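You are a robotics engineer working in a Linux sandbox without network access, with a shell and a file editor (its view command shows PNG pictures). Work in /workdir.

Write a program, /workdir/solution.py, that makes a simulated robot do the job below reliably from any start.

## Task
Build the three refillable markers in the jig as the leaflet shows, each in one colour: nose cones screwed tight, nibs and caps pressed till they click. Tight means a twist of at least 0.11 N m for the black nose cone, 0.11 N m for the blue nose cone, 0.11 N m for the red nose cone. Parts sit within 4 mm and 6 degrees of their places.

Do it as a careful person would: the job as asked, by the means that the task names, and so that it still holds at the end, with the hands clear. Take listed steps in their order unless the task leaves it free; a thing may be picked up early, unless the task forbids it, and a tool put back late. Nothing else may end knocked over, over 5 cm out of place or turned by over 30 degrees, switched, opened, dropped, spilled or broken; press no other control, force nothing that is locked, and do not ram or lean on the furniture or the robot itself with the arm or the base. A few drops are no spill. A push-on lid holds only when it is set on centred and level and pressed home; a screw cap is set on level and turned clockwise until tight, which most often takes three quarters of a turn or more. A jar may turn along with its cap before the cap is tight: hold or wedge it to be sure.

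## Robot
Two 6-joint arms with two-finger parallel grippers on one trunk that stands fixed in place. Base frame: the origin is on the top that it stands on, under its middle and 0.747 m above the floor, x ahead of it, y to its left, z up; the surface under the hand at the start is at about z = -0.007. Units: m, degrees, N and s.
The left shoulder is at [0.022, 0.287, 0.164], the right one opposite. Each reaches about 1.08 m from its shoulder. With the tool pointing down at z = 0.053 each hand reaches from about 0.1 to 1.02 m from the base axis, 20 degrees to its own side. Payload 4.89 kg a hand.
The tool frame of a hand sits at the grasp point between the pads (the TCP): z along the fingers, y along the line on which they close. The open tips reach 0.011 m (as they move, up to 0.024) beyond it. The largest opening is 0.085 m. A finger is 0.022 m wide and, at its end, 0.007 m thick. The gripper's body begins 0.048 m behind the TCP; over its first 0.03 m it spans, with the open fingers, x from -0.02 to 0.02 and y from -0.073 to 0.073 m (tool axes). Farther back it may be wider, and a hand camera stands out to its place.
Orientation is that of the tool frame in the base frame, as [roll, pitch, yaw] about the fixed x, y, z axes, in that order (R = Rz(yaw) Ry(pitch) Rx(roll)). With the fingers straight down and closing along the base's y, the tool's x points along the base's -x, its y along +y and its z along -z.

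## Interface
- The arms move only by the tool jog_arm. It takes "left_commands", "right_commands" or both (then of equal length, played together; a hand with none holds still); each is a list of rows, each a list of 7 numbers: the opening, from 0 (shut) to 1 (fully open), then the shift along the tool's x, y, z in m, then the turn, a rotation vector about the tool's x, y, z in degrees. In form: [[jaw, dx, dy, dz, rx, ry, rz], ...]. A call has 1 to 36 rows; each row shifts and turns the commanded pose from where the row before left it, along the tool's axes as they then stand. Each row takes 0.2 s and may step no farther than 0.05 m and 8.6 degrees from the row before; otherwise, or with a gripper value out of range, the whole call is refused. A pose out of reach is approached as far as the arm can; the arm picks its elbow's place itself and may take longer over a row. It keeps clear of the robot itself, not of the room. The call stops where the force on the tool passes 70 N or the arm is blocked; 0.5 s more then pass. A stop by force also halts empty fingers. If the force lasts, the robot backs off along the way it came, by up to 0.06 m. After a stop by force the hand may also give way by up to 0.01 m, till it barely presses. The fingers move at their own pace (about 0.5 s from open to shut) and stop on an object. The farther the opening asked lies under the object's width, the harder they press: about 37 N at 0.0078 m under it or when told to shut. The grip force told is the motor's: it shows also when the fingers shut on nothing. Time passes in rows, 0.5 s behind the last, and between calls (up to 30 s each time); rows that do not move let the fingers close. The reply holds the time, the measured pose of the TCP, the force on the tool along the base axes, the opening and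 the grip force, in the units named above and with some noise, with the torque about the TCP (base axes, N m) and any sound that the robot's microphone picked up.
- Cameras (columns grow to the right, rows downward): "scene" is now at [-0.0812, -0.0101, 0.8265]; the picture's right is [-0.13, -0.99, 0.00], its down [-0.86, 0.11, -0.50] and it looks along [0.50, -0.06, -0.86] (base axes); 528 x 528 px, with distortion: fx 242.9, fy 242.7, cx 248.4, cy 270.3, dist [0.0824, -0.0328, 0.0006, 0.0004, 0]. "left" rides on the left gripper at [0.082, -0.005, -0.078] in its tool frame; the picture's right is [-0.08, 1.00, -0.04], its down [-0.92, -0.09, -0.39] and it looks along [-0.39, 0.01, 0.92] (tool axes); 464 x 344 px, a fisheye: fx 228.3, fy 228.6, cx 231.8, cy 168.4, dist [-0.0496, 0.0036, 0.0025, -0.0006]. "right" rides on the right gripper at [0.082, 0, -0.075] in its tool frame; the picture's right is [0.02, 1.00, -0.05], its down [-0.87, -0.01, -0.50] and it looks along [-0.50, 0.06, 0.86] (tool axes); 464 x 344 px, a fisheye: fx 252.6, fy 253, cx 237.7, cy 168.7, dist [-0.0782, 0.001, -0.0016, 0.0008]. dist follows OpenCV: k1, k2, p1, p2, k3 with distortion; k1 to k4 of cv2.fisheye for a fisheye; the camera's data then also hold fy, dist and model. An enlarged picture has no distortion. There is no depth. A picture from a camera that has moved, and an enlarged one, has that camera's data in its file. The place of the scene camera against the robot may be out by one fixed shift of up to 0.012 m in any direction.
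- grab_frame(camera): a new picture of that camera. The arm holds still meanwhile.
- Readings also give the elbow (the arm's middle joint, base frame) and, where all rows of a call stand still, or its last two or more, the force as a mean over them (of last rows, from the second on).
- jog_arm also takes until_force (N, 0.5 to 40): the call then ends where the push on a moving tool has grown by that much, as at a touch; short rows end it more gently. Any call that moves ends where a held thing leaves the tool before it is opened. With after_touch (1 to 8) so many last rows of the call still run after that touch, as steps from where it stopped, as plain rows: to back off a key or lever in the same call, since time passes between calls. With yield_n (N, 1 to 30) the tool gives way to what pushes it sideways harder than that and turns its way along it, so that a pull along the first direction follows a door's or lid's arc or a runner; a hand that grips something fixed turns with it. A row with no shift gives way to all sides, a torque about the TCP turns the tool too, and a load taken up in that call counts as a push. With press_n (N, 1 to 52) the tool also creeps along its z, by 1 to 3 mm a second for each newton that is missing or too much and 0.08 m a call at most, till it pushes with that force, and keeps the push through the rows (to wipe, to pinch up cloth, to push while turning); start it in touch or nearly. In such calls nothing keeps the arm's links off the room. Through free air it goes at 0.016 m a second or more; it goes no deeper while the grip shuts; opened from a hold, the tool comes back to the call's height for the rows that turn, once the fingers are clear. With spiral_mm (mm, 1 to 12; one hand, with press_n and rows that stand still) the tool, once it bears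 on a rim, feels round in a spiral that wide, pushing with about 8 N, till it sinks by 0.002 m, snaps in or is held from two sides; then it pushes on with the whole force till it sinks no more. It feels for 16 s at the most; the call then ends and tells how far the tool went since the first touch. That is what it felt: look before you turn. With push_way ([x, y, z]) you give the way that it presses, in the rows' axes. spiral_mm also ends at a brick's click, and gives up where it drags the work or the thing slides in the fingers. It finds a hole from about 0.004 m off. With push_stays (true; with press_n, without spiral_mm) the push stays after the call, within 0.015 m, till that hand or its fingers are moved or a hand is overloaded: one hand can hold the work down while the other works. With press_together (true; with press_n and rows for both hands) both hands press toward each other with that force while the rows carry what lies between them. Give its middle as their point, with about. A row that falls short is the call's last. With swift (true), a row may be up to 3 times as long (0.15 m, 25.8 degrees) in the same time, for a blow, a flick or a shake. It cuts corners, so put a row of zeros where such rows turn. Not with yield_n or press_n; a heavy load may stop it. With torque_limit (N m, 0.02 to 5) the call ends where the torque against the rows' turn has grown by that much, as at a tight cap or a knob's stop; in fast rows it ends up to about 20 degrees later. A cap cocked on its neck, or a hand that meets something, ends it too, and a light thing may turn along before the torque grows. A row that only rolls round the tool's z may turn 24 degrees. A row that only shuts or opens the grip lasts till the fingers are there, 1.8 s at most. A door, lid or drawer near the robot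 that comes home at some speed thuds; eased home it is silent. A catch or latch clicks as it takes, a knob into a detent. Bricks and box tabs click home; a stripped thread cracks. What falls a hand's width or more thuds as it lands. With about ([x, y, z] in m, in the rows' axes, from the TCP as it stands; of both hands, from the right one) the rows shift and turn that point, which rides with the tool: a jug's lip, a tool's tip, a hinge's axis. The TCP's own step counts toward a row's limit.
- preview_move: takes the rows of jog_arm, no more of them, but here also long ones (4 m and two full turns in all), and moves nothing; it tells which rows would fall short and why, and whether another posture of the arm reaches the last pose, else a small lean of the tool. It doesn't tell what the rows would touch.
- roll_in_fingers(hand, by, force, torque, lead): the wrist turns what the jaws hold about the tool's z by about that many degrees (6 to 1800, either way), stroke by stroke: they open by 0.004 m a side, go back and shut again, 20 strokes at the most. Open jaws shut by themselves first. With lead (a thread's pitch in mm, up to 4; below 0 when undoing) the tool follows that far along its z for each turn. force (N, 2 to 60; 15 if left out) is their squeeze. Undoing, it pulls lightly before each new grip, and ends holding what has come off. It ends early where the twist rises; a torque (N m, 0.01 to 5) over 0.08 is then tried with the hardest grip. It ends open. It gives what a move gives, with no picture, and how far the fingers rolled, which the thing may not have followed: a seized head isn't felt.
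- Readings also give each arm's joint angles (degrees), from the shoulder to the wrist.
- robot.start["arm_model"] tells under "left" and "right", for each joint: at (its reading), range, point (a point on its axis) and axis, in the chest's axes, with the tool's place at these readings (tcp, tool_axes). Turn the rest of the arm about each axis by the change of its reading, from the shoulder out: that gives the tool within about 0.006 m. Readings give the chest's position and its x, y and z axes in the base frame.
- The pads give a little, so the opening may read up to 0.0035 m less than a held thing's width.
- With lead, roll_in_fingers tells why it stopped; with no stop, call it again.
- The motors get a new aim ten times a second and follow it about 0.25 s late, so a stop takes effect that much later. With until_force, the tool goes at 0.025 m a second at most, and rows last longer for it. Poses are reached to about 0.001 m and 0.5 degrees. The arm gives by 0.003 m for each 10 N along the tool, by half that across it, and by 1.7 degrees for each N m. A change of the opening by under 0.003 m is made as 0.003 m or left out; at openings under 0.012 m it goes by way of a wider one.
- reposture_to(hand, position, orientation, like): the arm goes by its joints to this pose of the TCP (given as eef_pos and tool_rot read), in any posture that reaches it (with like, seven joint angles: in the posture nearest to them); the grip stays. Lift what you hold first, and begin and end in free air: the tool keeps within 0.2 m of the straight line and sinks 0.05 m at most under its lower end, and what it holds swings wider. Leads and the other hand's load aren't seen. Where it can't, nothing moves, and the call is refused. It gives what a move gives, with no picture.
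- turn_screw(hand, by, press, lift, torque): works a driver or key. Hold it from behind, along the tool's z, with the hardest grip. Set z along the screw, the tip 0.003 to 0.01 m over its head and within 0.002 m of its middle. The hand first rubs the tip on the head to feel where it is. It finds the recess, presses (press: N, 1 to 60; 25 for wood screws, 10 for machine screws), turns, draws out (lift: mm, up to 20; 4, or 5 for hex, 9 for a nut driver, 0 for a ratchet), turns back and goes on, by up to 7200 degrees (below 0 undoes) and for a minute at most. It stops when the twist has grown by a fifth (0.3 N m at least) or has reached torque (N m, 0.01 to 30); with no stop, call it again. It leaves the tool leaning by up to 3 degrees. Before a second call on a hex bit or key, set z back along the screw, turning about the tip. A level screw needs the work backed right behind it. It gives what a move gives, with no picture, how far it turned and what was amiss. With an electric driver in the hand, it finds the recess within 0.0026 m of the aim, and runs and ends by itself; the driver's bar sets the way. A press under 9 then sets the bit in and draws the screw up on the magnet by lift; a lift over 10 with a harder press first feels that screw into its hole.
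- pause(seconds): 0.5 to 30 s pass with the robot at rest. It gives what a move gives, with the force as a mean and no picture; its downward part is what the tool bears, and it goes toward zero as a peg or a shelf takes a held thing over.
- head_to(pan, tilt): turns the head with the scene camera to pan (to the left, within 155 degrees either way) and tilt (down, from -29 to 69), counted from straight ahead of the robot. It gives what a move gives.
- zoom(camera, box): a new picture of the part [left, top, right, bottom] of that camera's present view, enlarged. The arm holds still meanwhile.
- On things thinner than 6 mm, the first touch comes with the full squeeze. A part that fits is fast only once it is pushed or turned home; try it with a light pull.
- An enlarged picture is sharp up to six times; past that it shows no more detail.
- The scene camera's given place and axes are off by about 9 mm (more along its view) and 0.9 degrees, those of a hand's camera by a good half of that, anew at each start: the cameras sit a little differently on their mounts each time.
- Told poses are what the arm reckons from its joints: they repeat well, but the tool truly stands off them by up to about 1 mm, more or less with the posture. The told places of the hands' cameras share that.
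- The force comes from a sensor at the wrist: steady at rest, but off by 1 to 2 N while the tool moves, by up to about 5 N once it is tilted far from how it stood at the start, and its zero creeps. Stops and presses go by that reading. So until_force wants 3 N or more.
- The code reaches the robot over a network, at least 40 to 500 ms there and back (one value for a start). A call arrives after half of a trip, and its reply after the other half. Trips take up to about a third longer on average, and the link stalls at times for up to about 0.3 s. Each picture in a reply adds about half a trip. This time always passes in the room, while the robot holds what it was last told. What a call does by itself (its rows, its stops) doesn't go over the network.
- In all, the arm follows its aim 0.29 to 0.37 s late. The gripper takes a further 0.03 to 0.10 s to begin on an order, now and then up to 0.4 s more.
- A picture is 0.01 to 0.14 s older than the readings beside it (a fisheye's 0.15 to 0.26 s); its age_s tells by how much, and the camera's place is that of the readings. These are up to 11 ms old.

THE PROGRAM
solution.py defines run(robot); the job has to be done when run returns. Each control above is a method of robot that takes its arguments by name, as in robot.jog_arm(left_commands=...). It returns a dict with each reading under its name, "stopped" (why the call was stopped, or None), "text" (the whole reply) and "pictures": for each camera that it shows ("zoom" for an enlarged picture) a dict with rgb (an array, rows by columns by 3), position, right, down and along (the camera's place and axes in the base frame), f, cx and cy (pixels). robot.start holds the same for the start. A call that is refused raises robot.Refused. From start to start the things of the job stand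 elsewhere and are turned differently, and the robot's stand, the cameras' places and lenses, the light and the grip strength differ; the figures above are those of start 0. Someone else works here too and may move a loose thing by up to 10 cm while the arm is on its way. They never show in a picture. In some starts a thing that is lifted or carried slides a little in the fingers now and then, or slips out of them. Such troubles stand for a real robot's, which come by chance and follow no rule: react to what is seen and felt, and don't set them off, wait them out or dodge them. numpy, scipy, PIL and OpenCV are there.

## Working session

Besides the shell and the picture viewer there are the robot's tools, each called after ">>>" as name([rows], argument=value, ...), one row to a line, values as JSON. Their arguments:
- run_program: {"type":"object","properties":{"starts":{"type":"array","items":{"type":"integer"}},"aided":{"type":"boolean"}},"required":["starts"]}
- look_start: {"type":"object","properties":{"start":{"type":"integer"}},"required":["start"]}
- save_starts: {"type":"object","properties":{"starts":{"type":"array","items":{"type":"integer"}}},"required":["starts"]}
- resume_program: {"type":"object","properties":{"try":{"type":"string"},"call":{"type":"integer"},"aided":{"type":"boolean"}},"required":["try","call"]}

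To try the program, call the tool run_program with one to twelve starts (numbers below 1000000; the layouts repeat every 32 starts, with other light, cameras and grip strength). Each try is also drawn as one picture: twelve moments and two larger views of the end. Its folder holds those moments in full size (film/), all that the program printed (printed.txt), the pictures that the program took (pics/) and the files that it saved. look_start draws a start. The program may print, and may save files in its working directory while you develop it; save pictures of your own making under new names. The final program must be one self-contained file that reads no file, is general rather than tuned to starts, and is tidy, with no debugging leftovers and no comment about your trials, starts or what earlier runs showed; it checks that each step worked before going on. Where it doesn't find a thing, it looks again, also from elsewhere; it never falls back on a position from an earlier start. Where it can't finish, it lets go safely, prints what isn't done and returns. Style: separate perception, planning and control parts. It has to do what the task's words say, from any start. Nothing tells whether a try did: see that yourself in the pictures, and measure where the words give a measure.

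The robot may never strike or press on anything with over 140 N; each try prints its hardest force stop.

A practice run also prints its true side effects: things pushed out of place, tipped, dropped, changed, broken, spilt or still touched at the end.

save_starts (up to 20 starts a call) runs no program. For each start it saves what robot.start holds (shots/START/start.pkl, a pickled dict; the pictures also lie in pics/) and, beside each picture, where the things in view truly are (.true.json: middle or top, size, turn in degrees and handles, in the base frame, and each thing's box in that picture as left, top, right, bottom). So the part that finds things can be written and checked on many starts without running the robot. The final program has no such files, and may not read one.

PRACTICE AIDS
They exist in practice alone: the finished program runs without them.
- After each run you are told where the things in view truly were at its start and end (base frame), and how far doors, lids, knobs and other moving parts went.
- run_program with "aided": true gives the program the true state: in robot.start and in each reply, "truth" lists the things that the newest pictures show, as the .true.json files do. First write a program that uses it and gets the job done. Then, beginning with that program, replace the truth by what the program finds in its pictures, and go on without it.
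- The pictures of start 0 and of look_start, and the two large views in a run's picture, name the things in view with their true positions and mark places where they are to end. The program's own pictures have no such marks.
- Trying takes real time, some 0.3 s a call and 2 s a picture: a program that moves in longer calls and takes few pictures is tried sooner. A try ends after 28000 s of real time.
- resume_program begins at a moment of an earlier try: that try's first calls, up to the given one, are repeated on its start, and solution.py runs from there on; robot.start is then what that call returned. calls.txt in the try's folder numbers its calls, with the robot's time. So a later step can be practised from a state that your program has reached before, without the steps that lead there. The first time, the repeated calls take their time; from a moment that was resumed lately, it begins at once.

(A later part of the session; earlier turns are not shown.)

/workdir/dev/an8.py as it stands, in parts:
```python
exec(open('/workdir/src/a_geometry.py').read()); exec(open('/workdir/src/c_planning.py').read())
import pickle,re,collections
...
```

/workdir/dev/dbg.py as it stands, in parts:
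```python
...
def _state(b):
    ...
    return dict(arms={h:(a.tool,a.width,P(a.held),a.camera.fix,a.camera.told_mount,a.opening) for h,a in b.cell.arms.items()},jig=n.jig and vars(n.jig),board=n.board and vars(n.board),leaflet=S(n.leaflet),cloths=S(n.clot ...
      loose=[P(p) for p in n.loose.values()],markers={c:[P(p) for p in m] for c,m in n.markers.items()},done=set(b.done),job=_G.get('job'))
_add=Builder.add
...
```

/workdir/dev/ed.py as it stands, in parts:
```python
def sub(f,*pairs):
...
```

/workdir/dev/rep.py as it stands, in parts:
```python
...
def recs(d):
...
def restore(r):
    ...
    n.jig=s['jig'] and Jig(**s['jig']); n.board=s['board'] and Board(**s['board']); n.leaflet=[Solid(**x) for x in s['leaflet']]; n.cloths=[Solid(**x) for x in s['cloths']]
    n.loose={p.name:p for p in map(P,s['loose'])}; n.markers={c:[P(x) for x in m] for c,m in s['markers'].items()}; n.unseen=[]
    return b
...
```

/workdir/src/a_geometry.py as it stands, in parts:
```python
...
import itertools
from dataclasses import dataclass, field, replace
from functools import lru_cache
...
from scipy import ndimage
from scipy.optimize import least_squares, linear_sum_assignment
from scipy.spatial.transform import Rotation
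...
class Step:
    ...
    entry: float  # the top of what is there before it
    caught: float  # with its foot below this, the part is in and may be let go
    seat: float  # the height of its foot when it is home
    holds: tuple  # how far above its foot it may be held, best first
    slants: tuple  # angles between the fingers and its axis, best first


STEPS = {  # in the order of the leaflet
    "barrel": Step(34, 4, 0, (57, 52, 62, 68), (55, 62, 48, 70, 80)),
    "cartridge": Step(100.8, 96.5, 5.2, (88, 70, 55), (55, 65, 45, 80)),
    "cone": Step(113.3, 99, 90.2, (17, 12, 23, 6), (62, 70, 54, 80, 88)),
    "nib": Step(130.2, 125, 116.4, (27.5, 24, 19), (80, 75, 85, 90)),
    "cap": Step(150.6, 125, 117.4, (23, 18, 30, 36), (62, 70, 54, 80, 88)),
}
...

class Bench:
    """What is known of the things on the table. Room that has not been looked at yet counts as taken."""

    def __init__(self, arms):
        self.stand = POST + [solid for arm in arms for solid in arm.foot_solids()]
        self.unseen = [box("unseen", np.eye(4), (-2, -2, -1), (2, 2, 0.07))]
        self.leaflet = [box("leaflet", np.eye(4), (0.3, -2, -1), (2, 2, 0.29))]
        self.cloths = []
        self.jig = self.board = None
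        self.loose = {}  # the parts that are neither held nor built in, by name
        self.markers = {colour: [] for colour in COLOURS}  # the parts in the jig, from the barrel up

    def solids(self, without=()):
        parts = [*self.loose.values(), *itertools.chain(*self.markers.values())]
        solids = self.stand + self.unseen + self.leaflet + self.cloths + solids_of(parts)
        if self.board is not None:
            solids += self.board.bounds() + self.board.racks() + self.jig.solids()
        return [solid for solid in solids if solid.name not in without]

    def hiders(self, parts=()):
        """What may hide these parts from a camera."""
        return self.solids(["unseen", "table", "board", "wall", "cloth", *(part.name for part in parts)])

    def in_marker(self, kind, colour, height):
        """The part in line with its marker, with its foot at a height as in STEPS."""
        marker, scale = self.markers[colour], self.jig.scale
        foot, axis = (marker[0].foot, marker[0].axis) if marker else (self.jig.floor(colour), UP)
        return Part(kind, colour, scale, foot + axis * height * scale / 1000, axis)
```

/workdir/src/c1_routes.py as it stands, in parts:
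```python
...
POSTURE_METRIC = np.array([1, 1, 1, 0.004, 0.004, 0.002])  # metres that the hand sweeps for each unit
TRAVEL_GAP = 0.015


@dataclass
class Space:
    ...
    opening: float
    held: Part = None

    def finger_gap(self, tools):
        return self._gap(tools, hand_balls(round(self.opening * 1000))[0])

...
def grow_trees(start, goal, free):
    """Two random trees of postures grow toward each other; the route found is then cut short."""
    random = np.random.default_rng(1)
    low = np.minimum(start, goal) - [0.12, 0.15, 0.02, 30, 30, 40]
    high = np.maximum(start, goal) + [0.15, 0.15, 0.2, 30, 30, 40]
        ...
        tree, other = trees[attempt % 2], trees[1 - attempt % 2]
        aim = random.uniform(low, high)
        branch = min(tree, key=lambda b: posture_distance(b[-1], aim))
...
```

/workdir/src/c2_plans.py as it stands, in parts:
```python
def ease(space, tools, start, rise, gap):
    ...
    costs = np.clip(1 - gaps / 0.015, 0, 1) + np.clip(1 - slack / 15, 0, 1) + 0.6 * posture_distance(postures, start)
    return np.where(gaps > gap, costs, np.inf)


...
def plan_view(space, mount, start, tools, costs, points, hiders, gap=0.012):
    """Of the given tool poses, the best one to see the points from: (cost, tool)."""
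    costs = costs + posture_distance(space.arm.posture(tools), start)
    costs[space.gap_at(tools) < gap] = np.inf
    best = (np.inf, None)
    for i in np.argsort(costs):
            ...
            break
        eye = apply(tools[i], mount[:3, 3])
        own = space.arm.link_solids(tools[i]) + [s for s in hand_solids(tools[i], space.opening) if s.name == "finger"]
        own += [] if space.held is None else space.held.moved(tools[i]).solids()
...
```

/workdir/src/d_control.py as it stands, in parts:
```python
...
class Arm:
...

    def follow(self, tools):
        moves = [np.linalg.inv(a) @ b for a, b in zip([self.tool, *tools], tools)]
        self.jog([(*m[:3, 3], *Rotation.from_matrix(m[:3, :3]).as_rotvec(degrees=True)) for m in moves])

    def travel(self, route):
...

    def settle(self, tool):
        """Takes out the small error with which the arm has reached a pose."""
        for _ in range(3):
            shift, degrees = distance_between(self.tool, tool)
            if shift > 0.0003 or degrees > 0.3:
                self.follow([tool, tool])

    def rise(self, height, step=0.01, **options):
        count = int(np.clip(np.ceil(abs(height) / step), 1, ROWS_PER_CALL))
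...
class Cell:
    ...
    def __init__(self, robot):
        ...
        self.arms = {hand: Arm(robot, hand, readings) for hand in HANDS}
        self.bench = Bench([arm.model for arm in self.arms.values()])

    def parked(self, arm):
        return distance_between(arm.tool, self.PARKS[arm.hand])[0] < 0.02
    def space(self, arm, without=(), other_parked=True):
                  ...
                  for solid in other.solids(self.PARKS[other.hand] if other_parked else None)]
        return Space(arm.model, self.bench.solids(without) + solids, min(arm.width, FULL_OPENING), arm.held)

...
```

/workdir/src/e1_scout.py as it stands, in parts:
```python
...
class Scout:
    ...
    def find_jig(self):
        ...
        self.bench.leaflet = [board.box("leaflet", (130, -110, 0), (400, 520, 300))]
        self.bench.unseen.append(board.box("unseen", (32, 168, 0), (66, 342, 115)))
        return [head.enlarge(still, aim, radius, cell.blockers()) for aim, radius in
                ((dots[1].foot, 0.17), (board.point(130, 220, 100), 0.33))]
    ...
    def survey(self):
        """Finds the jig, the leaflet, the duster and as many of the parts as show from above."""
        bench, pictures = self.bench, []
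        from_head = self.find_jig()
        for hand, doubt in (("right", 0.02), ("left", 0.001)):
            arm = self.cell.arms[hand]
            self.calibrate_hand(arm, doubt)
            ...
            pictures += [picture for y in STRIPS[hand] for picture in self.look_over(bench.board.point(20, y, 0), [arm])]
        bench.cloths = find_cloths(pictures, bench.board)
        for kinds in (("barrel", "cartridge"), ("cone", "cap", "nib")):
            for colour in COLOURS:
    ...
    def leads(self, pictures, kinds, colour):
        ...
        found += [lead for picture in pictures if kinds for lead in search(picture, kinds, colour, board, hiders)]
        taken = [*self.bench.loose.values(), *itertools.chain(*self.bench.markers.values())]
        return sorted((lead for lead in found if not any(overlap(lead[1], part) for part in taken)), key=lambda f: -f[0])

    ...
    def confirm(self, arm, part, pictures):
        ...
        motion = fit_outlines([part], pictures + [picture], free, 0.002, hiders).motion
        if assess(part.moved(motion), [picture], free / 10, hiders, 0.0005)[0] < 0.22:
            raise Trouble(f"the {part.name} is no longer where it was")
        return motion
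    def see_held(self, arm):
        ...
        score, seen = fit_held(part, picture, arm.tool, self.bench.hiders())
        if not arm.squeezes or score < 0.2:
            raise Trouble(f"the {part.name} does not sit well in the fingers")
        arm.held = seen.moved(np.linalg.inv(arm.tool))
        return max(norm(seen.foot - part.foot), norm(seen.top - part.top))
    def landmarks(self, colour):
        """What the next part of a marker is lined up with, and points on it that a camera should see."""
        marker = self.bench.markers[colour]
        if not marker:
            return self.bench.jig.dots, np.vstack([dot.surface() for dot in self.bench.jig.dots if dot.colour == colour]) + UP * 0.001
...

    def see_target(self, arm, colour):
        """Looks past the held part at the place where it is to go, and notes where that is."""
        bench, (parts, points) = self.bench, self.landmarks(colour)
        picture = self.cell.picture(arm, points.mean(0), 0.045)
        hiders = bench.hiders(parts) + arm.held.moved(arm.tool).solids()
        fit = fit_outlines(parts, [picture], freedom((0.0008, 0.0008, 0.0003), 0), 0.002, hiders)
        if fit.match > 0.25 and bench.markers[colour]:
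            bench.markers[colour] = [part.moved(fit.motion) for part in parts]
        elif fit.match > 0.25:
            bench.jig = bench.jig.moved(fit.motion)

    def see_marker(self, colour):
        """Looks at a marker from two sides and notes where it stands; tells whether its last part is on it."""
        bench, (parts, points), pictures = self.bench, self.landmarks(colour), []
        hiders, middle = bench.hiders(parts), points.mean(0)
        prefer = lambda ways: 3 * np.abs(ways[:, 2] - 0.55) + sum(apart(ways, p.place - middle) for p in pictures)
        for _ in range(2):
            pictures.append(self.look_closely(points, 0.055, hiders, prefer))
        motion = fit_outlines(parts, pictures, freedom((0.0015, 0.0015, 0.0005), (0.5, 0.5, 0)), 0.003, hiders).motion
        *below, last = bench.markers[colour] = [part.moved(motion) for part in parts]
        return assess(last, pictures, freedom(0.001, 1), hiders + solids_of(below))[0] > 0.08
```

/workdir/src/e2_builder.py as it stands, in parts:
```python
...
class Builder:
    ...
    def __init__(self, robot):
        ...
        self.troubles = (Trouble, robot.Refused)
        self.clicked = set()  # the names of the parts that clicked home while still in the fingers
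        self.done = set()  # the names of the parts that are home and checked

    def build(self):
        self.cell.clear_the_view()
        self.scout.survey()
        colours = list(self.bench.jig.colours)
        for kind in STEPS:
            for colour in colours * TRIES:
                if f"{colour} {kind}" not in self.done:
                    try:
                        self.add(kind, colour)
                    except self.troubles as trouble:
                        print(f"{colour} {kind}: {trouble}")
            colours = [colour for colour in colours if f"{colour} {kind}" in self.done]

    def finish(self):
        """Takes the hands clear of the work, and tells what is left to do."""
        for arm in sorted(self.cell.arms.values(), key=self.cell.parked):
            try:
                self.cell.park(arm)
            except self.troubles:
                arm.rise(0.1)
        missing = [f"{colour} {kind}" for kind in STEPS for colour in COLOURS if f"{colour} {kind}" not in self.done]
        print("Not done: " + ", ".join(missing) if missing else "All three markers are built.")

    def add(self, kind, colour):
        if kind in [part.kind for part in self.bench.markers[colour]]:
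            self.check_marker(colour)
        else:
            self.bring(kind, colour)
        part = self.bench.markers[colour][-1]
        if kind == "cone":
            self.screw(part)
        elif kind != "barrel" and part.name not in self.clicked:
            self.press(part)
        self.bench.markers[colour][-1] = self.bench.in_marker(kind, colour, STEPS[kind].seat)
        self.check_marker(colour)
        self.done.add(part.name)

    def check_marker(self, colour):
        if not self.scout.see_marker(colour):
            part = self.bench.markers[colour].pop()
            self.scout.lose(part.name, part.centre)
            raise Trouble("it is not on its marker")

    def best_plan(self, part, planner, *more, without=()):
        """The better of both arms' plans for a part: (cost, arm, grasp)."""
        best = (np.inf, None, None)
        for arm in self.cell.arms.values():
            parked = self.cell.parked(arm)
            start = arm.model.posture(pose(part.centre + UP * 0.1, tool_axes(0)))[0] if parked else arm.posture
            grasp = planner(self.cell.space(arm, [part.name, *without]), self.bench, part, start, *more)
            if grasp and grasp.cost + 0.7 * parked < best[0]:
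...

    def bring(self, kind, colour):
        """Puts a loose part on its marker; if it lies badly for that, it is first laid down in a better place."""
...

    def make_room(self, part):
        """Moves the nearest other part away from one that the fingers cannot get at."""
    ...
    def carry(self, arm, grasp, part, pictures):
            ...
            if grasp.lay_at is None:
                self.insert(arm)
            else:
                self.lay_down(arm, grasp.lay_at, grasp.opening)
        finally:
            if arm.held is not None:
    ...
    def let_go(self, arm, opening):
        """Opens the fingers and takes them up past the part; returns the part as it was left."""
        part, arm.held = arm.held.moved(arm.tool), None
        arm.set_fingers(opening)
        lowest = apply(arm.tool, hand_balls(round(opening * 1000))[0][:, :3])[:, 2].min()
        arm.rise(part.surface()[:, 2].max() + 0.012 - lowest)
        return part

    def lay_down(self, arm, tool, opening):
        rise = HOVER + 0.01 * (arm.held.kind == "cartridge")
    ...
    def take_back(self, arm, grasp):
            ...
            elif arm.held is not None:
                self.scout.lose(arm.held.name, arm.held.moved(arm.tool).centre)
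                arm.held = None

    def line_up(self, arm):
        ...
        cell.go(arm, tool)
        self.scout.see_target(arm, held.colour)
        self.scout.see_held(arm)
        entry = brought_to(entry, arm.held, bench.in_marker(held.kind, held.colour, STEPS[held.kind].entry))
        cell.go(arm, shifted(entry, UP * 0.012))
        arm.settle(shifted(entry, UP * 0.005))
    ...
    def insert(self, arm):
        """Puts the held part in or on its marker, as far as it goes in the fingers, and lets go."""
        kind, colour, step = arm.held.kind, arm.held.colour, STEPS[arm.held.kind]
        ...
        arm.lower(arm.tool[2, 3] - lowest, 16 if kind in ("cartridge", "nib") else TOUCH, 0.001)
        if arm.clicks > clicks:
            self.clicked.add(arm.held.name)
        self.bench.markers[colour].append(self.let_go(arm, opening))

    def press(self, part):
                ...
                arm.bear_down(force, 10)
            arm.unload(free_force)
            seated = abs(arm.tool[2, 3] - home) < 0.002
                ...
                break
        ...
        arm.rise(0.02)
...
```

View /workdir/v/a.png

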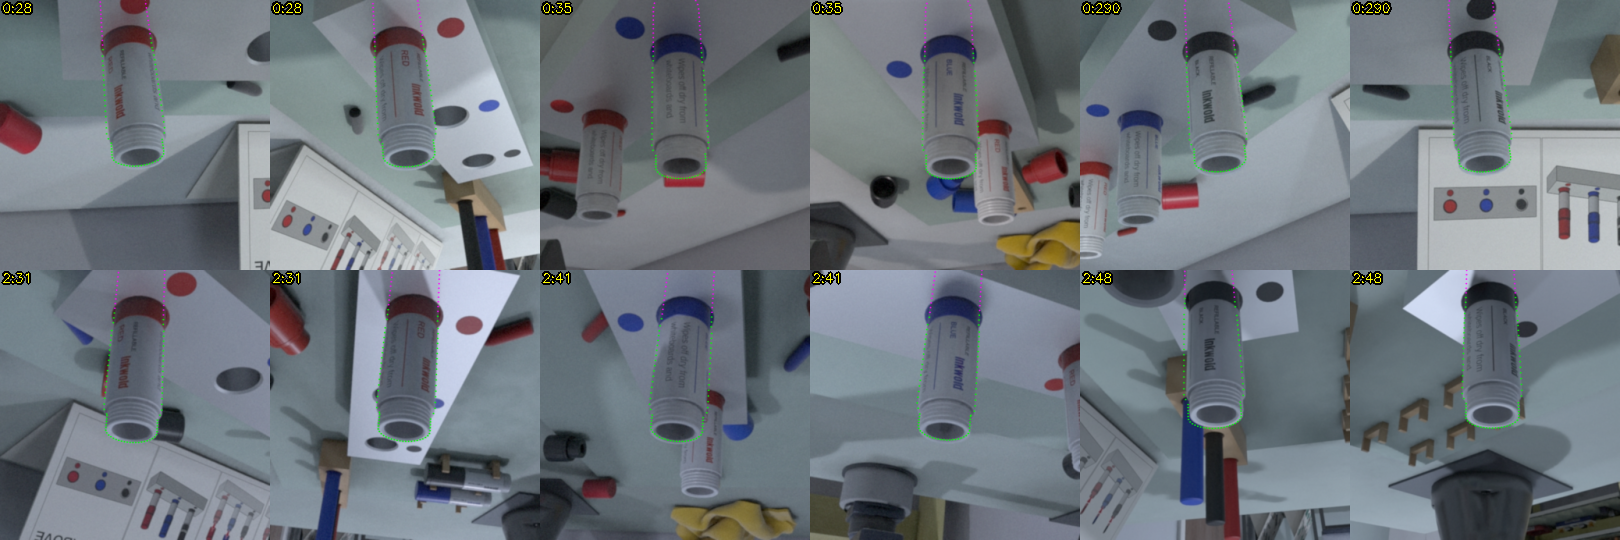

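```bash
cd /workdir && export OMP_NUM_THREADS=1 && cat > /tmp/t10.py <<'E'
exec(open('/workdir/dev/rep.py').read())
R=recs('runs/030_start27'); r=[x for x in R if x['tag']=='add'][-1]; b=restore(r); part=b.bench.loose['black cap']
for h,a in b.cell.arms.items(): print(h,a.posture)
judge = lambda laid: b.best_plan(laid, plan_building)[0]
for h,a in b.cell.arms.items():
    for f,m in ((plan_building,()),(plan_moving,(judge,))):
        g=f(b.cell.space(a,[part.name]),b.bench,part,a.posture,*m)
        if g:
            t=time.time(); rt=find_route(replace(b.cell.space(a),opening=g.opening),b.cell.PARKS[h],shifted(g.tool,UP*HOVER)); print(h,f.__name__,g.cost,a.model.posture(g.tool),rt and len(rt),time.time()-t)
        else: print(h,f.__name__,None)
E
python3 /tmp/t10.py; cat > dev/stat.py <<'E'
import sys,re,glob,numpy as np
S={}
for d in sorted(sum((glob.glob('/workdir/runs/%s_*'%p) for p in sys.argv[1:]),[])):
    L=open(d+'/log.txt').read().split('\n'); ctx=''; s=d.split('start')[1]
    for l in L:
        m=re.search(r'> (inspect|confirm|see_held|see_target|see_marker)',l)
        if m: ctx=m[1]
        m=re.search(r'#(\d+) +(locate|assess|fit_held|fit_outlines) \[?([-\d.e]+).*?<(\w+) (\w+) .*?ax\[(.*?)\] (err\[(.*?)\])?',l)
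        if m: S.setdefault((ctx,m[2],m[5]),[]).append((float(m[3]),np.linalg.norm(np.array(m[8].split(),float)) if m[8] else 0,s+'#'+m[1]))
for k in sorted(S):
    v=sorted(x for x in S[k] if x[1]<8); bad=sorted((x for x in S[k] if x[1]>=8),reverse=True); e=sorted(v,key=lambda x:-x[1])
    if v: print(*k,len(v),'med %.2f low'%v[len(v)//2][0],*['%.2f(%s)'%(x[0],x[2]) for x in v[:2]],'| err med %.1f'%e[len(e)//2][1],*['%.1f(%s)'%(x[1],x[2]) for x in e[:2]],'| far',*['%.2f(%s)'%(x[0],x[2]) for x in bad[:2]])
E
python3 dev/stat.py 030
```

```text
left [  0.241    0.7806   0.399   -0.0771   0.3067 -32.5519]
right [ 0.3585 -0.4696  0.4997  0.1235  0.0688 15.8815]
left plan_building None
left plan_moving None
right plan_building None
right plan_moving None
confirm assess barrel 27 med 0.41 low 0.18(5#121) 0.18(5#139) | err med 0.6 1.2(2#101) 0.9(2#48) | far
confirm assess cap 7 med 0.89 low 0.79(27#690) 0.85(2#1094) | err med 0.8 1.4(5#515) 1.1(27#690) | far 0.00(0#839)
confirm assess cartridge 8 med 0.82 low 0.75(5#163) 0.80(2#639) | err med 0.7 1.3(0#627) 1.3(5#163) | far
confirm assess cone 9 med 0.92 low 0.83(27#441) 0.84(5#345) | err med 0.9 1.3(5#269) 1.2(5#345) | far
confirm assess nib 13 med 0.84 low 0.62(2#996) 0.74(27#596) | err med 0.8 1.3(27#558) 1.1(27#596) | far 0.01(2#983)
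confirm fit_outlines barrel 27 med 0.65 low 0.59(2#149) 0.62(5#103) | err med 0.6 1.2(2#101) 0.9(2#48) | far
confirm fit_outlines cap 7 med 0.89 low 0.82(27#690) 0.83(2#1094) | err med 0.8 1.4(5#515) 1.1(27#690) | far 0.61(0#839)
confirm fit_outlines cartridge 8 med 0.93 low 0.85(5#163) 0.89(27#160) | err med 0.7 1.3(0#627) 1.3(5#163) | far
confirm fit_outlines cone 9 med 0.88 low 0.75(27#359) 0.75(5#345) | err med 0.9 1.2(5#269) 1.2(5#345) | far
confirm fit_outlines nib 13 med 0.85 low 0.52(2#996) 0.75(27#596) | err med 0.8 1.3(27#558) 1.0(27#596) | far 0.45(2#983)
inspect locate barrel 53 med 0.68 low 0.50(0#208) 0.51(0#361) | err med 0.9 2.2(0#208) 1.7(2#97) | far 0.50(0#285)
inspect locate cap 30 med 0.82 low 0.67(27#744) 0.68(27#726) | err med 1.0 1.9(27#744) 1.9(27#759) | far 0.55(27#439) 0.42(5#267)
inspect locate cartridge 16 med 0.84 low 0.79(27#156) 0.80(5#161) | err med 0.7 1.5(5#159) 1.2(5#161) | far
inspect locate cone 18 med 0.84 low 0.70(5#342) 0.70(27#357) | err med 0.9 1.2(5#245) 1.2(5#340) | far 0.46(27#759) 0.45(27#734)
inspect locate nib 28 med 0.91 low 0.48(2#994) 0.52(2#977) | err med 0.8 2.3(2#992) 1.4(27#591) | far 0.10(2#987)
see_held fit_held barrel 12 med 0.54 low 0.40(0#61) 0.43(2#82) | err med 1.0 4.2(27#141) 2.7(0#608) | far
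see_held fit_held cap 7 med 0.77 low 0.63(0#862) 0.72(5#562) | err med 0.9 1.5(2#1065) 1.2(2#1106) | far
see_held fit_held cartridge 8 med 0.98 low 0.87(5#175) 0.91(27#212) | err med 0.8 1.3(5#217) 1.1(2#651) | far
see_held fit_held cone 8 med 0.84 low 0.63(5#357) 0.64(2#820) | err med 0.8 1.4(27#292) 0.9(2#691) | far
see_held fit_held nib 8 med 0.87 low 0.80(0#815) 0.84(5#488) | err med 0.8 2.8(5#488) 1.1(27#567) | far
see_marker assess barrel 11 med 0.10 low 0.04(0#621) 0.05(2#142) | err med 1.1 3.3(0#621) 3.2(2#95) | far
see_marker assess cap 7 med 0.70 low 0.65(0#882) 0.69(5#578) | err med 1.1 1.6(5#578) 1.4(27#724) | far
see_marker assess cartridge 8 med 0.44 low 0.43(5#198) 0.43(5#239) | err med 0.9 1.7(2#673) 1.3(2#633) | far
see_marker assess cone 8 med 0.91 low 0.79(2#913) 0.85(5#411) | err med 1.0 1.7(27#435) 1.5(27#353) | far
see_marker assess nib 8 med 0.62 low 0.55(5#470) 0.59(5#508) | err med 0.7 0.9(5#470) 0.9(27#552) | far
see_marker fit_outlines barrel 11 med 0.27 low 0.12(0#621) 0.15(2#142) | err med 0.9 3.5(0#621) 2.7(2#95) | far
see_marker fit_outlines cap 7 med 0.69 low 0.63(0#882) 0.68(27#724) | err med 1.0 1.6(5#578) 1.5(27#724) | far
see_marker fit_outlines cartridge 8 med 0.27 low 0.21(0#662) 0.24(2#673) | err med 0.9 1.7(2#673) 1.6(2#633) | far
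see_marker fit_outlines cone 8 med 0.65 low 0.58(2#913) 0.63(2#802) | err med 1.0 1.6(27#435) 1.5(27#353) | far
see_marker fit_outlines nib 8 med 0.74 low 0.70(5#508) 0.71(2#1048) | err med 0.7 1.1(27#552) 1.0(5#508) | far
see_target fit_outlines barrel 8 med 0.31 low 0.22(5#174) 0.22(27#253) | err med 0.7 1.8(27#171) 1.6(27#253) | far
see_target fit_outlines cartridge 8 med 0.42 low 0.14(2#690) 0.25(2#819) | err med 0.9 2.0(2#819) 1.6(27#370) | far
see_target fit_outlines cone 8 med 0.85 low 0.00(2#952) 0.00(5#451) | err med 1.0 2.0(27#566) 1.6(27#629) | far
see_target fit_outlines dot 12 med 1.00 low 0.00(27#58) 0.00(5#59) | err med 0.0 0.0(27#58) 0.0(5#59) | far
see_target fit_outlines nib 7 med 0.80 low 0.60(5#524) 0.65(27#702) | err med 0.8 1.6(2#1064) 1.4(2#1105) | far
```

```bash
cd /workdir && cat > dev/seg.sh <<'E'
#!/bin/bash
# seg.sh RUN START FROM TO [grep -v pattern]
sed -E 's/ +/ /g; s/stopped in row ([0-9]+) \((left|right) hand\): /STOP\1 /; s/the force on the tool changed[^h]*h[^h]*h[^h]*h[^s]*s line/force/; s/the torque grew.*/torque/; s/(until_|_limit|press_n)//g' /workdir/runs/$1_start$2/log.txt | awk -v a=$3 -v b=$4 '{n=substr($2,2)+0; if(n>=a && n<=b) {$1=""; print}}' | grep -Ev "${5:-xxxx}" | tr -d "'," | sed -E 's/([ \[-])0\./\1./g; s/ cpu[0-9.]+//' | cut -c1-${W:-200}
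E
chmod +x dev/seg.sh; grep -n '> add \(nib\|cap\)' runs/030_start5/log.txt; dev/seg.sh 030 5 440 580 | grep -E 'force: (16|22|38)|snap|> (press|let_go)|: (10|52)|force: 4.*STOP'
```

```text
689: 919.0 #411  > add nib red
787:1030.4 #470  > add nib blue
850:1098.1 #508  > add cap red
912:1167.8 #544  > add cap blue
 #444 jog r 12 {force: 4} [.4336 -.1612 .0251] 112.8 F [-.7 -.8 1.4] M .03 w .0212 .0 STOP12 the force on the tool changed by as much as was asked; the commanded pose now lies on the rows li
 #458 jog r 6 {force: 16} [.3779 -.0998 .1485] 4.0 F [-.3 5.5 6.7] M .81 w .0088 29.3
 #458 > let_go right .01962
 #460 > press <red nib [ .3566 -.1 .1351] ax[. .01 1. ] err[ 64.6 . -47.9] tilt0>
 #465 jog r 19 {force: 22} [.3553 -.0967 .1755] .6 F [-.7 .1 3.0] M .0 w .0 23.8 heard: snap STOP19 the force on the tool changed by as much as was asked; the commanded pose now lies on the rows li
 #493 jog r 10 {force: 4} [.3794 -.0305 .1616] 6.7 F [-.4 6.5 3.8] M .92 w .0088 29.8 STOP8 the force on the tool changed by as much as was asked; the commanded pose now lies on the rows lin
 #494 jog r 5 {: 10 spiral_mm: 4} [.3779 -.0309 .1489] 5.9 F [-.5 6.8 4.4] M .93 w .0088 29.9 the right tool went since the first touch: [-.0013 -.0006 -.0123] STOP5 it sank and bears again or is held
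 #495 jog r 2 {force: 16} [.378 -.0309 .1484] 5.7 F [-.2 7.0 9.4] M .97 w .0088 30.4
 #495 > let_go right .01962
 #497 > press <blue nib [ .3563 -.023 .1331] ax[ .02 -.01 1. ] err[-20.7 48. -28.9] tilt1>
 #502 jog r 17 {force: 22} [.3548 -.0202 .1755] .5 F [-.2 .1 3.2] M .0 w .0 24.5 heard: snap STOP17 the force on the tool changed by as much as was asked; the commanded pose now lies on the rows li
 #531 jog r 7 {force: 4} [.3735 -.0939 .1507] 2.8 F [-1.2 2.9 4.9] M .41 w .0268 17.7 STOP4 the force on the tool changed by as much as was asked; the commanded pose now lies on the rows lin
 #531 > let_go right .03695
 #533 > press <red cap [ .3583 -.0995 .1402] ax[. .01 1. ] err[ 34.3 10.5 -45.8] tilt0>
 #538 jog r 19 {force: 22} [.3589 -.0987 .1832] .3 F [-.9 -.1 4.3] M -.02 w .0 19.8 heard: snap STOP19 the force on the tool changed by as much as was asked; the commanded pose now lies on the rows li
 #568 jog r 9 {force: 4} [.3555 -.0066 .1521] 155.7 F [-1.4 -1.2 6.0] M .23 w .0268 17.5 STOP5 the force on the tool changed by as much as was asked; the commanded pose now lies on the rows lin
 #568 > let_go right .03695
 #570 > press <blue cap [ .3585 -.0224 .1408] ax[. . 1.] err[ .5 1.6 -47.2] tilt0>
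 #573 jog r 20 {force: 22} [.3589 -.0219 .1831] 150.1 F [-.3 .1 3.1] M -.01 w .0 20.2 heard: snap STOP20 the force on the tool changed by as much as was asked; the commanded pose now lies on the rows 
```

```bash
cd /workdir && export OMP_NUM_THREADS=1 && cat > /tmp/t11.py <<'E'
exec(open('/workdir/dev/rep.py').read())
R=[r for r in allrecs('030') if r['tag']!='add']; out={}; K=list(STEPS); ims=[]
def ev(b,last,below,P):
    H=b.bench.hiders([last,*below])+solids_of(below); f=fit_outlines([last],P,freedom(0.0012,0),0.003,H); q=last.moved(f.motion)
    return '%.2f/%.2f/%+.1f'%(f.match,np.mean([filled(q,p,H) for p in P]),f.motion[2,3]*1000)
for i,r in enumerate(R):
    if not r['state']['job']: continue
    k,c=r['state']['job']; t=r['tag']
    if t=='see_marker' and R[i-1]['tag']==t:
        b=restore(r); P=[picture(R[i-1]),picture(r)]; j=Jig(b.bench.board.frame,b.bench.jig.scale,b.bench.jig.colours); n=K.index(k)
        M=[Part(x,c,j.scale,j.floor(c)+UP*STEPS[x].seat*j.scale/1000,UP) for x in K]
        out.setdefault(k+' on',[]).append(ev(b,M[n],M[:n],P))
        if k=='nib': out.setdefault(k+' flipped',[]).append(ev(b,flipped(M[n]),M[:n],P))
        if k=='barrel': out.setdefault(k+' off',[]).append(ev(b,M[0].moved(pose(0.03*unit(P[0].frame[:3,0]+P[1].frame[:3,0]),np.eye(3))),[],P))
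        if n<4: out.setdefault(K[n+1]+' off',[]).append(ev(b,M[n+1],M[:n+1],P))
    if t=='see_held':
        b=restore(r); a=b.cell.arms[r['cam']]; h=a.held.moved(a.tool); p=picture(r)
        out.setdefault('held '+k,[]).append('%.2f(%.2f)'%tuple(fit_held(x,p,a.tool,b.bench.hiders())[0] for x in (h,flipped(h))))
    if t=='see_target':
        b=restore(r); a=b.cell.arms[r['cam']]; h=a.held.moved(a.tool); p=picture(r); parts=b.scout.landmarks(c)[0]; H=h.solids()+b.bench.hiders(parts)
        if fit_outlines(parts,[p],freedom(0.001,0),0.002,H).match<0.1:
            im=bgr(p)
            for q in parts: draw(im,p,q,solids=H)
            ims.append((im,lab(r)))
for k,v in sorted(out.items()): print(k,*v)
sheet(ims,'v/a.png',6,250)
E
python3 /tmp/t11.py
```

```text
barrel off 0.22/0.00/-1.3 0.18/0.00/+0.9 0.20/0.00/-1.1 0.24/0.00/+1.0 0.19/0.00/+1.1 0.20/0.00/-0.4 0.17/0.00/+4.1 0.18/0.00/-0.4 0.22/0.00/+2.1 0.22/0.00/+1.3 0.26/0.00/+0.8
barrel on 0.57/0.01/-2.2 0.49/0.06/+0.3 0.54/0.03/-2.3 0.61/0.03/-1.0 0.48/0.03/-2.1 0.72/0.07/-0.7 0.70/0.05/-0.3 0.53/0.06/-0.2 0.66/0.03/-2.0 0.54/0.05/+0.0 0.67/0.05/-0.3
cap off 0.10/0.40/-0.8 0.13/0.33/-0.7 0.20/0.43/-1.1 0.12/0.41/-0.2 0.10/0.36/-0.2 0.25/0.42/-0.2 0.14/0.43/-0.1 0.11/0.39/+0.1
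cap on 0.63/1.00/-0.0 0.74/0.98/-1.0 0.68/1.00/-1.0 0.71/1.00/+0.4 0.70/1.00/+0.6 0.72/1.00/+0.3 0.69/1.00/+0.3
cartridge off 0.00/0.00/+0.0 0.19/0.05/-0.3 0.16/0.03/+0.3 0.00/0.00/+0.0 0.00/0.00/+0.0 0.06/0.04/+0.9 0.00/0.00/+0.0 0.05/0.00/+0.0 0.26/0.03/-0.0 0.03/0.00/-0.6 0.04/0.00/+0.5
cartridge on 0.87/0.20/-0.7 0.94/0.23/-0.1 0.94/0.17/-0.7 0.88/0.20/-0.3 0.89/0.20/-0.2 0.86/0.20/-0.3 0.85/0.20/+0.2 0.87/0.20/-0.5
cone off 0.07/0.19/+0.9 0.02/0.11/+1.0 0.15/0.14/+0.4 0.00/0.18/+0.2 0.04/0.19/-2.1 0.17/0.16/+2.0 0.10/0.10/-2.5 0.06/0.17/-3.0
cone on 0.93/1.00/+0.3 0.89/0.93/-0.1 0.78/0.99/-0.1 0.92/1.00/+0.6 0.93/1.00/+0.9 0.91/1.00/+0.7 0.89/1.00/-0.2 0.85/1.00/-0.0
held barrel 0.57(0.30) 0.64(0.31) 0.58(0.32) 0.58(0.39) 0.64(0.26) 0.64(0.34) 0.69(0.42) 0.86(0.51) 0.74(0.35) 0.81(0.64) 0.86(0.51) 0.95(0.48)
held cap 0.63(0.67) 0.77(0.82) 0.94(0.78) 0.80(0.67) 0.89(0.86) 0.77(0.80) 0.72(0.72)
held cartridge 0.96(0.96) 0.96(0.96) 0.99(0.99) 0.98(0.98) 0.91(0.91) 0.98(0.98) 0.87(0.87) 0.99(0.99)
held cone 0.90(0.33) 0.88(0.48) 0.64(0.34) 0.91(0.45) 0.80(0.38) 0.74(0.50) 0.84(0.50) 0.63(0.43)
held nib 0.80(0.65) 0.85(0.73) 0.87(0.72) 0.93(0.75) 0.95(0.59) 0.95(0.78) 0.86(0.74) 0.84(0.65)
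nib flipped 0.50/0.98/-2.0 0.55/0.92/-2.2 0.60/1.00/-3.3 0.58/1.00/-2.0 0.56/0.98/-2.0 0.58/1.00/-2.3 0.47/0.99/-1.6 0.47/1.00/-2.2
nib off 0.10/0.36/+0.9 0.09/0.34/+0.2 0.10/0.30/+1.1 0.05/0.39/-0.0 0.08/0.38/+0.2 0.17/0.58/-0.2 0.12/0.29/+1.0 0.02/0.32/+0.1
nib on 0.72/1.00/-0.1 0.75/0.97/+0.2 0.84/1.00/-0.9 0.75/1.00/+0.4 0.74/0.99/+0.5 0.75/1.00/+0.2 0.66/1.00/+0.4 0.72/1.00/-0.1
```

View /workdir/v/a.png

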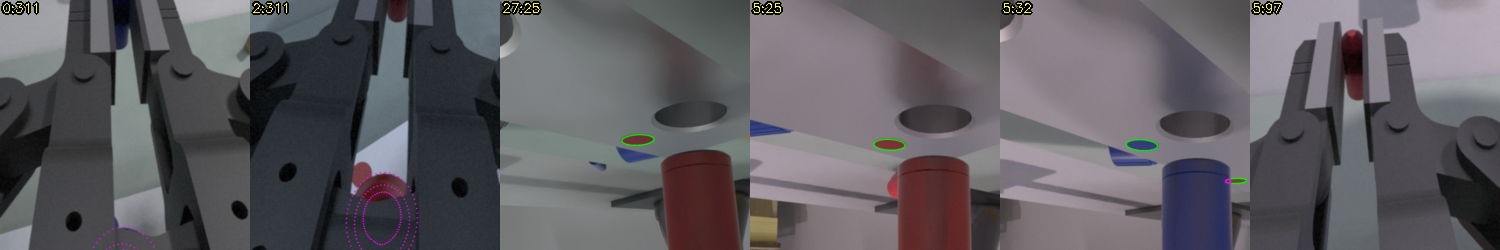

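```bash
cd /workdir && export OMP_NUM_THREADS=1 && cp -r src /tmp/src030 && python3 - <<'E'
import sys; sys.path.insert(0,'dev')
from ed import *
A='src/a_geometry.py'
sub(A,'dataclass, field, replace','dataclass, replace','least_squares, linear_sum_assignment','least_squares',
'''    caught: float  # with its foot below this, the part is in and may be let go
''','''    caught: float  # with its foot below this, the part is in and may be let go
    rest: float  # where its foot comes to rest by its own weight
''',
'Step(34, 4, 0,','Step(34, 14, 0, 0,','Step(100.8, 96.5, 5.2,','Step(100.8, 96.5, 93, 5.2,','Step(113.3, 99, 90.2,','Step(113.3, 99.5, 97, 90.2,',
'Step(130.2, 125, 116.4,','Step(130.2, 125, 118, 116.4,','Step(150.6, 125, 117.4,','Step(150.6, 125, 119.5, 117.4,')
cut(A,'class Bench:',None,'''class Bench:
    """What is known of the things on the table. Room that has not been looked at yet counts as taken."""

    def __init__(self, arms):
        self.stand = POST + [solid for arm in arms for solid in arm.foot_solids()]
        self.unseen = [box("unseen", np.eye(4), (-2, -2, -1), (2, 2, 0.07))]
        self.leaflet = [box("leaflet", np.eye(4), (0.3, -2, -1), (2, 2, 0.29))]
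        self.cloths = []
        self.cloth_give = 0.0  # how deep the hand may brush into cloth
        self.jig = self.board = None
        self.loose = {}  # the parts that are neither held nor built in, by name
        self.heights = {colour: {} for colour in COLOURS}  # of each kind of part that a marker has, as in STEPS
        self.axes = {colour: UP for colour in COLOURS}  # a marker may lean a little in its hole

    def in_marker(self, kind, colour, height):
        """The part in line with its marker, with its foot at a height as in STEPS."""
        scale, axis = self.jig.scale, self.axes[colour]
        return Part(kind, colour, scale, self.jig.floor(colour) + axis * height * scale / 1000, axis)

    def height_of(self, part):
        return (part.foot - self.jig.floor(part.colour))[2] * 1000 / self.jig.scale

    def marker(self, colour):
        return [self.in_marker(kind, colour, height) for kind, height in self.heights[colour].items()]

    def parts(self):
        return [*self.loose.values(), *(part for colour in COLOURS for part in self.marker(colour))]

    def solids(self, without=()):
        solids = self.stand + self.unseen + self.leaflet + solids_of(self.parts())
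        solids += [replace(cloth, skin=-self.cloth_give) for cloth in self.cloths]
        if self.board is not None:
            solids += self.board.bounds() + self.board.racks() + self.jig.solids()
        return [solid for solid in solids if solid.name not in without]

    def hiders(self, parts=()):
        """What may hide these parts from a camera."""
        under = ["jig"] * any(part.kind == "dot" for part in parts)
        return self.solids(["unseen", "table", "board", "wall", "cloth", *under, *(part.name for part in parts)])
''')

C='src/c1_routes.py'
sub(C,'''TRAVEL_GAP = 0.015
''','''TRAVEL_GAP = 0.015
RANDOM = np.random.default_rng(1)
''','''    held: Part = None

''','''    held: Part = None
    whim: float = 0.0  # how much chance has a say in plans, so that what has failed is not just repeated

''','''    random = np.random.default_rng(1)
''','','random.uniform','RANDOM.uniform')
P='src/c2_plans.py'
sub(P,'''    return np.where(gaps > gap, costs, np.inf)
''','''    return np.where(gaps > gap, costs + space.whim * RANDOM.random(len(costs)), np.inf)
''','''    costs = costs + posture_distance(space.arm.posture(tools), start)
    costs[space.gap_at(tools) < gap] = np.inf
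''','''    cameras = tools @ mount
    off_view = angle_between(cameras[:, :3, 2], points.mean(0) - cameras[:, :3, 3]) > 30
    costs = costs + 8 * off_view + posture_distance(space.arm.posture(tools), start) + space.whim * RANDOM.random(len(tools))
    costs[space.gap_at(tools) < gap] = np.inf
''','''        eye = apply(tools[i], mount[:3, 3])
''','''        eye = cameras[i, :3, 3]
''','if s.name == "finger"]','if s.name != "camera"]')

D='src/d_control.py'
cut(D,'    def settle(','    def rise(','''    def settle(self, tool):
        """Goes to a pose close by, and takes out the error with which it is reached; small steps overshoot."""
        for _ in range(3):
            shift, degrees = distance_between(self.tool, tool)
            if shift > 0.0006 or degrees > 0.6:
                self.follow([tool, tool], 1 if shift > 0.0018 or degrees > 1.5 else 0.6)

''')
sub(D,'''    def follow(self, tools):
        moves = [np.linalg.inv(a) @ b for a, b in zip([self.tool, *tools], tools)]
        self.jog([(*m[:3, 3], *Rotation.from_matrix(m[:3, :3]).as_rotvec(degrees=True)) for m in moves])
''','''    def follow(self, tools, share=1):
        moves = [np.linalg.inv(a) @ b for a, b in zip([self.tool, *tools], tools)]
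        self.jog([share * np.r_[m[:3, 3], Rotation.from_matrix(m[:3, :3]).as_rotvec(degrees=True)] for m in moves])
''','''        self.bench = Bench([arm.model for arm in self.arms.values()])
''','''        self.bench = Bench([arm.model for arm in self.arms.values()])
        self.whim = 0.0
''','min(arm.width, FULL_OPENING), arm.held)','min(arm.width, FULL_OPENING), arm.held, self.whim)')

S='src/e1_scout.py'
sub(S,'''        taken = [*self.bench.loose.values(), *itertools.chain(*self.bench.markers.values())]
''','''        taken = self.bench.parts()
''','''        self.bench.unseen.append(board.box("unseen", (32, 168, 0), (66, 342, 115)))
''','''        if self.bench.unseen:
            self.bench.unseen.append(board.box("unseen", (32, 168, 0), (66, 342, 115)))
''','''        bench, pictures = self.bench, []
        from_head = self.find_jig()
''','''        bench, pictures = self.bench, []
        self.cell.clear_the_view()
        from_head = self.find_jig()
''','''        bench.cloths = find_cloths(pictures, bench.board)
''','''        bench.cloths, bench.loose = find_cloths(pictures, bench.board), {}
''','''        if assess(part.moved(motion), [picture], free / 10, hiders, 0.0005)[0] < 0.22:
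''','''        if fit_outlines([part.moved(motion)], [picture], free / 10, 0.0005, hiders).match < 0.5 - 0.1 * self.cell.whim:
''','''        if not arm.squeezes or score < 0.2:
            raise Trouble(f"the {part.name} does not sit well in the fingers")
''','''        turned = part.kind == "nib" and fit_held(flipped(part), picture, arm.tool, self.bench.hiders())[0] > score + 0.06
        if not arm.squeezes or score < 0.3 or turned:
            raise Trouble(f"the {part.name} does not sit well in the fingers")
''','''        marker = self.bench.markers[colour]
''','''        marker = self.bench.marker(colour)
''')
cut(S,'    def see_target(',None,'''    def see_target(self, arm, colour):
        """Looks past the held part at the place where it is to go; returns how far to the side of the plan that is."""
        parts, points = self.landmarks(colour)
        picture = self.cell.picture(arm, points.mean(0), 0.045)
        hiders = self.bench.hiders(parts) + arm.held.moved(arm.tool).solids()
        across_view = freedom((0.0008, 0.0008, 0), 0, axes_about(unit(picture.place - points.mean(0))))
        fit = fit_outlines(parts, [picture], across_view, 0.002, hiders)
        return fit.motion[:3, 3] * [1, 1, 0] * (fit.match > 0.45)

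    def see_marker(self, colour):
        """Looks at a marker from two sides, and notes how it leans; tells whether its last part is on it."""
        bench, (parts, points), pictures = self.bench, self.landmarks(colour), []
        hiders, middle = bench.hiders(parts), points.mean(0)
        prefer = lambda ways: 3 * np.abs(ways[:, 2] - 0.55) + sum(apart(ways, p.place - middle) for p in pictures)
        for _ in range(2):
            pictures.append(self.look_closely(points, 0.055, hiders, prefer))
        *below, last = parts
        fit = fit_outlines([last], pictures, freedom(0.0012, 0), 0.003, hiders + solids_of(below))
        if fit.match > 0.6 and below:
            bench.axes[colour] = unit(last.moved(fit.motion).top - bench.jig.floor(colour))
        return fit.match > 0.36
''')

B='src/e2_builder.py'
cut(B,'        self.clicked = set()','    def finish(','''        self.done = set()  # the names of the parts that are home and checked

    def build(self):
        self.scout.survey()
        colours = list(self.bench.jig.colours)
        for kind in STEPS:
            for attempt in range(TRIES):
                self.cell.whim = min(attempt, 3)
                missing = [colour for colour in colours if f"{colour} {kind}" not in self.done]
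                if missing and attempt in (2, 5):
                    self.attempt("a new look round", self.scout.survey)
                for colour in missing:
                    self.attempt(f"{colour} {kind}", self.add, kind, colour)
            colours = [colour for colour in colours if f"{colour} {kind}" in self.done]

    def attempt(self, what, action, *arguments):
        try:
            action(*arguments)
        except self.troubles as trouble:
            print(f"{what}: {trouble}")
        self.bench.cloth_give = 0.0

''')
cut(B,'    def add(self','    def best_plan(','''    def add(self, kind, colour):
        """Brings a part to its marker unless it is there already, drives it home, and checks it."""
        heights, clicked = self.bench.heights[colour], False
        if not (kind in heights and self.is_on(kind, colour)):
            clicked = self.bring(kind, colour)
        part = self.bench.marker(colour)[-1]
        if kind == "cone":
            self.screw(part)
        elif heights[kind] > 2.5 and not clicked:
            self.press(part)
        heights[kind] = STEPS[kind].seat
        if not self.is_on(kind, colour):
            raise Trouble("it is not on its marker")
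        self.done.add(part.name)

    def is_on(self, kind, colour):
        """Whether the last part of a marker is really there; if two looks don't show it, it counts as lost."""
        for whim in (self.cell.whim, 3):
            self.cell.whim, whim = whim, self.cell.whim
            seen, self.cell.whim = self.scout.see_marker(colour), whim
            if seen:
                return True
        self.scout.lose(f"{colour} {kind}", self.bench.jig.floor(colour))
        del self.bench.heights[colour][kind]
        return False

''')
cut(B,'    def bring(','    def make_room(','''    def choose(self, part, bearable):
        """An arm and a grasp to build a part in or, where that costs more than is bearable, to move it first."""
        judge = lambda laid: self.best_plan(laid, plan_building)[0]
        for self.bench.cloth_give in (0, 0.008, 0.016, 0.06):
            best = self.best_plan(part, plan_building)
            if best[0] > bearable:
                best = min(best, self.best_plan(part, plan_moving, judge), key=lambda plan: plan[0])
            if best[0] < np.inf or gap_to(self.bench.cloths, part.surface()) >= 0.05:
                break
        return best[1:]

    def bring(self, kind, colour):
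        """Puts a loose part on its marker; tells whether it has clicked home already."""
        for moves in range(3):
            part, pictures = self.scout.find(kind, colour)
            arm, grasp = self.choose(part, 3.5 + 2 * moves)
            if grasp is None:
                self.make_room(part)
                continue
            clicked = self.carry(arm, grasp, part, pictures)
            if grasp.lay_at is None:
                return clicked
        raise Trouble("the fingers cannot get at it")

''')
sub(B,'''planner, *more, without=()):''','''planner, *more):''','[part.name, *without]','[part.name]',
'''                self.insert(arm)
            else:
                self.lay_down(arm, grasp.lay_at, grasp.opening)
''','''                return self.insert(arm)
            return self.lay_down(arm, grasp.lay_at, grasp.opening)
''','''                self.scout.lose(arm.held.name, arm.held.moved(arm.tool).centre)
                arm.held = None
''','''                part, arm.held = arm.held.moved(arm.tool), None
                self.scout.lose(part.name, part.centre)
                heights = self.bench.heights[part.colour]
                is_next = part.kind == list(STEPS)[len(heights)]
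                if is_next and norm((part.foot - self.bench.jig.floor(part.colour))[:2]) < 0.015:
                    heights[part.kind] = STEPS[part.kind].rest  # it may have fallen into its place
''','''        self.scout.see_target(arm, held.colour)
        self.scout.see_held(arm)
        entry = brought_to(entry, arm.held, bench.in_marker(held.kind, held.colour, STEPS[held.kind].entry))
''','''        aside = self.scout.see_target(arm, held.colour)
        self.scout.see_held(arm)
        target = bench.in_marker(held.kind, held.colour, STEPS[held.kind].entry)
        entry = shifted(brought_to(entry, arm.held, target), aside)
''','''        if arm.clicks > clicks:
            self.clicked.add(arm.held.name)
        self.bench.markers[colour].append(self.let_go(arm, opening))
''','''        clicked = arm.clicks > clicks and above(step.seat) < 0.002
        self.bench.heights[colour][kind] = min(self.bench.height_of(arm.held.moved(arm.tool)), step.rest if step.rest else 99)
        self.let_go(arm, opening)
        return clicked
''','''as far as it goes in the fingers, and lets go."""''','''as far as it goes in the fingers; tells whether it clicked home."""''',
'''        self.bench.markers[part.colour][-1] = replace(part, foot=part.foot + part.axis * (arm.tool[2, 3] - tool[2, 3]))
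''','''        self.bench.heights[part.colour][part.kind] += (arm.tool[2, 3] - tool[2, 3]) * 1000 / part.scale
''','''            arm.unload(free_force)
            arm.set_fingers(opening)
            arm.rise(0.03)
''','''            self.bench.heights[cone.colour]["cone"] += (tool[2, 3] - grip_height(cone)) * 1000 / cone.scale
            arm.unload(free_force)
            arm.set_fingers(opening)
            arm.rise(0.03)
''')
sub(B,'min(self.bench.height_of(arm.held.moved(arm.tool)), step.rest if step.rest else 99)','self.bench.height_of(arm.held.moved(arm.tool))',
'''            if arm.clicks > clicks or seated and force > 30 and part.kind == "cartridge":''','''            if arm.clicks > clicks or seated and force > {"barrel": 0, "cartridge": 30}.get(part.kind, np.inf):''')
sub('dev/dbg.py',"markers={c:[P(p) for p in m] for c,m in n.markers.items()}","heights={c:dict(h) for c,h in n.heights.items()},axes=dict(n.axes)",
"''  if", "'' if") if False else sub('dev/dbg.py',"markers={c:[P(p) for p in m] for c,m in n.markers.items()}","heights={c:dict(h) for c,h in n.heights.items()},axes=dict(n.axes)")
sub('dev/rep.py',"n.markers={c:[P(x) for x in m] for c,m in s['markers'].items()};","n.heights={c:dict(h) for c,h in s['heights'].items()} if 'heights' in s else {c:{x[0]:n.height_of(P(x)) for x in m} for c,m in s['markers'].items()}; n.axes=dict(s.get('axes',n.axes));")
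E
cat src/*.py dev/dbg.py > solution.py
(timeout 560 python3 dev/mock.py 27 0.004 > /tmp/m27.txt 2>&1 &) ; timeout 560 python3 dev/mock.py 5 0.01 2>&1 | tail -40; sleep 5; tail -30 /tmp/m27.txt
```

```text
SLIDE red barrel
SLIDE red barrel
MOVED red nib
MOVED black cap
SLIDE black barrel
DROP black barrel
214 black barrel: the held thing left the tool
228 black barrel: the fingers cannot get at it
MOVED blue cone
354 black barrel: the fingers cannot get at it
362 black barrel: the fingers cannot get at it
370 black barrel: the fingers cannot get at it
514 black barrel: the fingers cannot get at it
523 black barrel: the fingers cannot get at it
MOVED red cone
705 red cone: the red cone is no longer where it was
SLIDE blue cone
DROP red cone
866 red cone: the held thing left the tool
971 a new look round: the left hand's camera does not see the jig
MOVED red cone
988 red cone: the red cone is no longer where it was
SLIDE red cone
MOVED black cap
SLIDE red nib
SLIDE red nib
1452 red cap: the red cap is nowhere to be seen
1663 red cap: the red cap is nowhere to be seen
MOVED black nib
MOVED black nib
1948 red cap: the red cap is nowhere to be seen
2098 red cap: the red cap is nowhere to be seen
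2261 red cap: the red cap is nowhere to be seen
2387 a new look round: the left hand's camera does not see the jig
2530 red cap: the red cap is nowhere to be seen
2685 red cap: the red cap is nowhere to be seen
2691 Not done: black barrel, black cartridge, black cone, black nib, black cap, red cap
on markers 9 t 2691
MOVED black nib
DROP blue cartridge
354 blue cartridge: the held thing left the tool
SLIDE blue nib
SLIDE blue cap
SLIDE black cap
1430 All three markers are built.
on markers 15 t 1430
```

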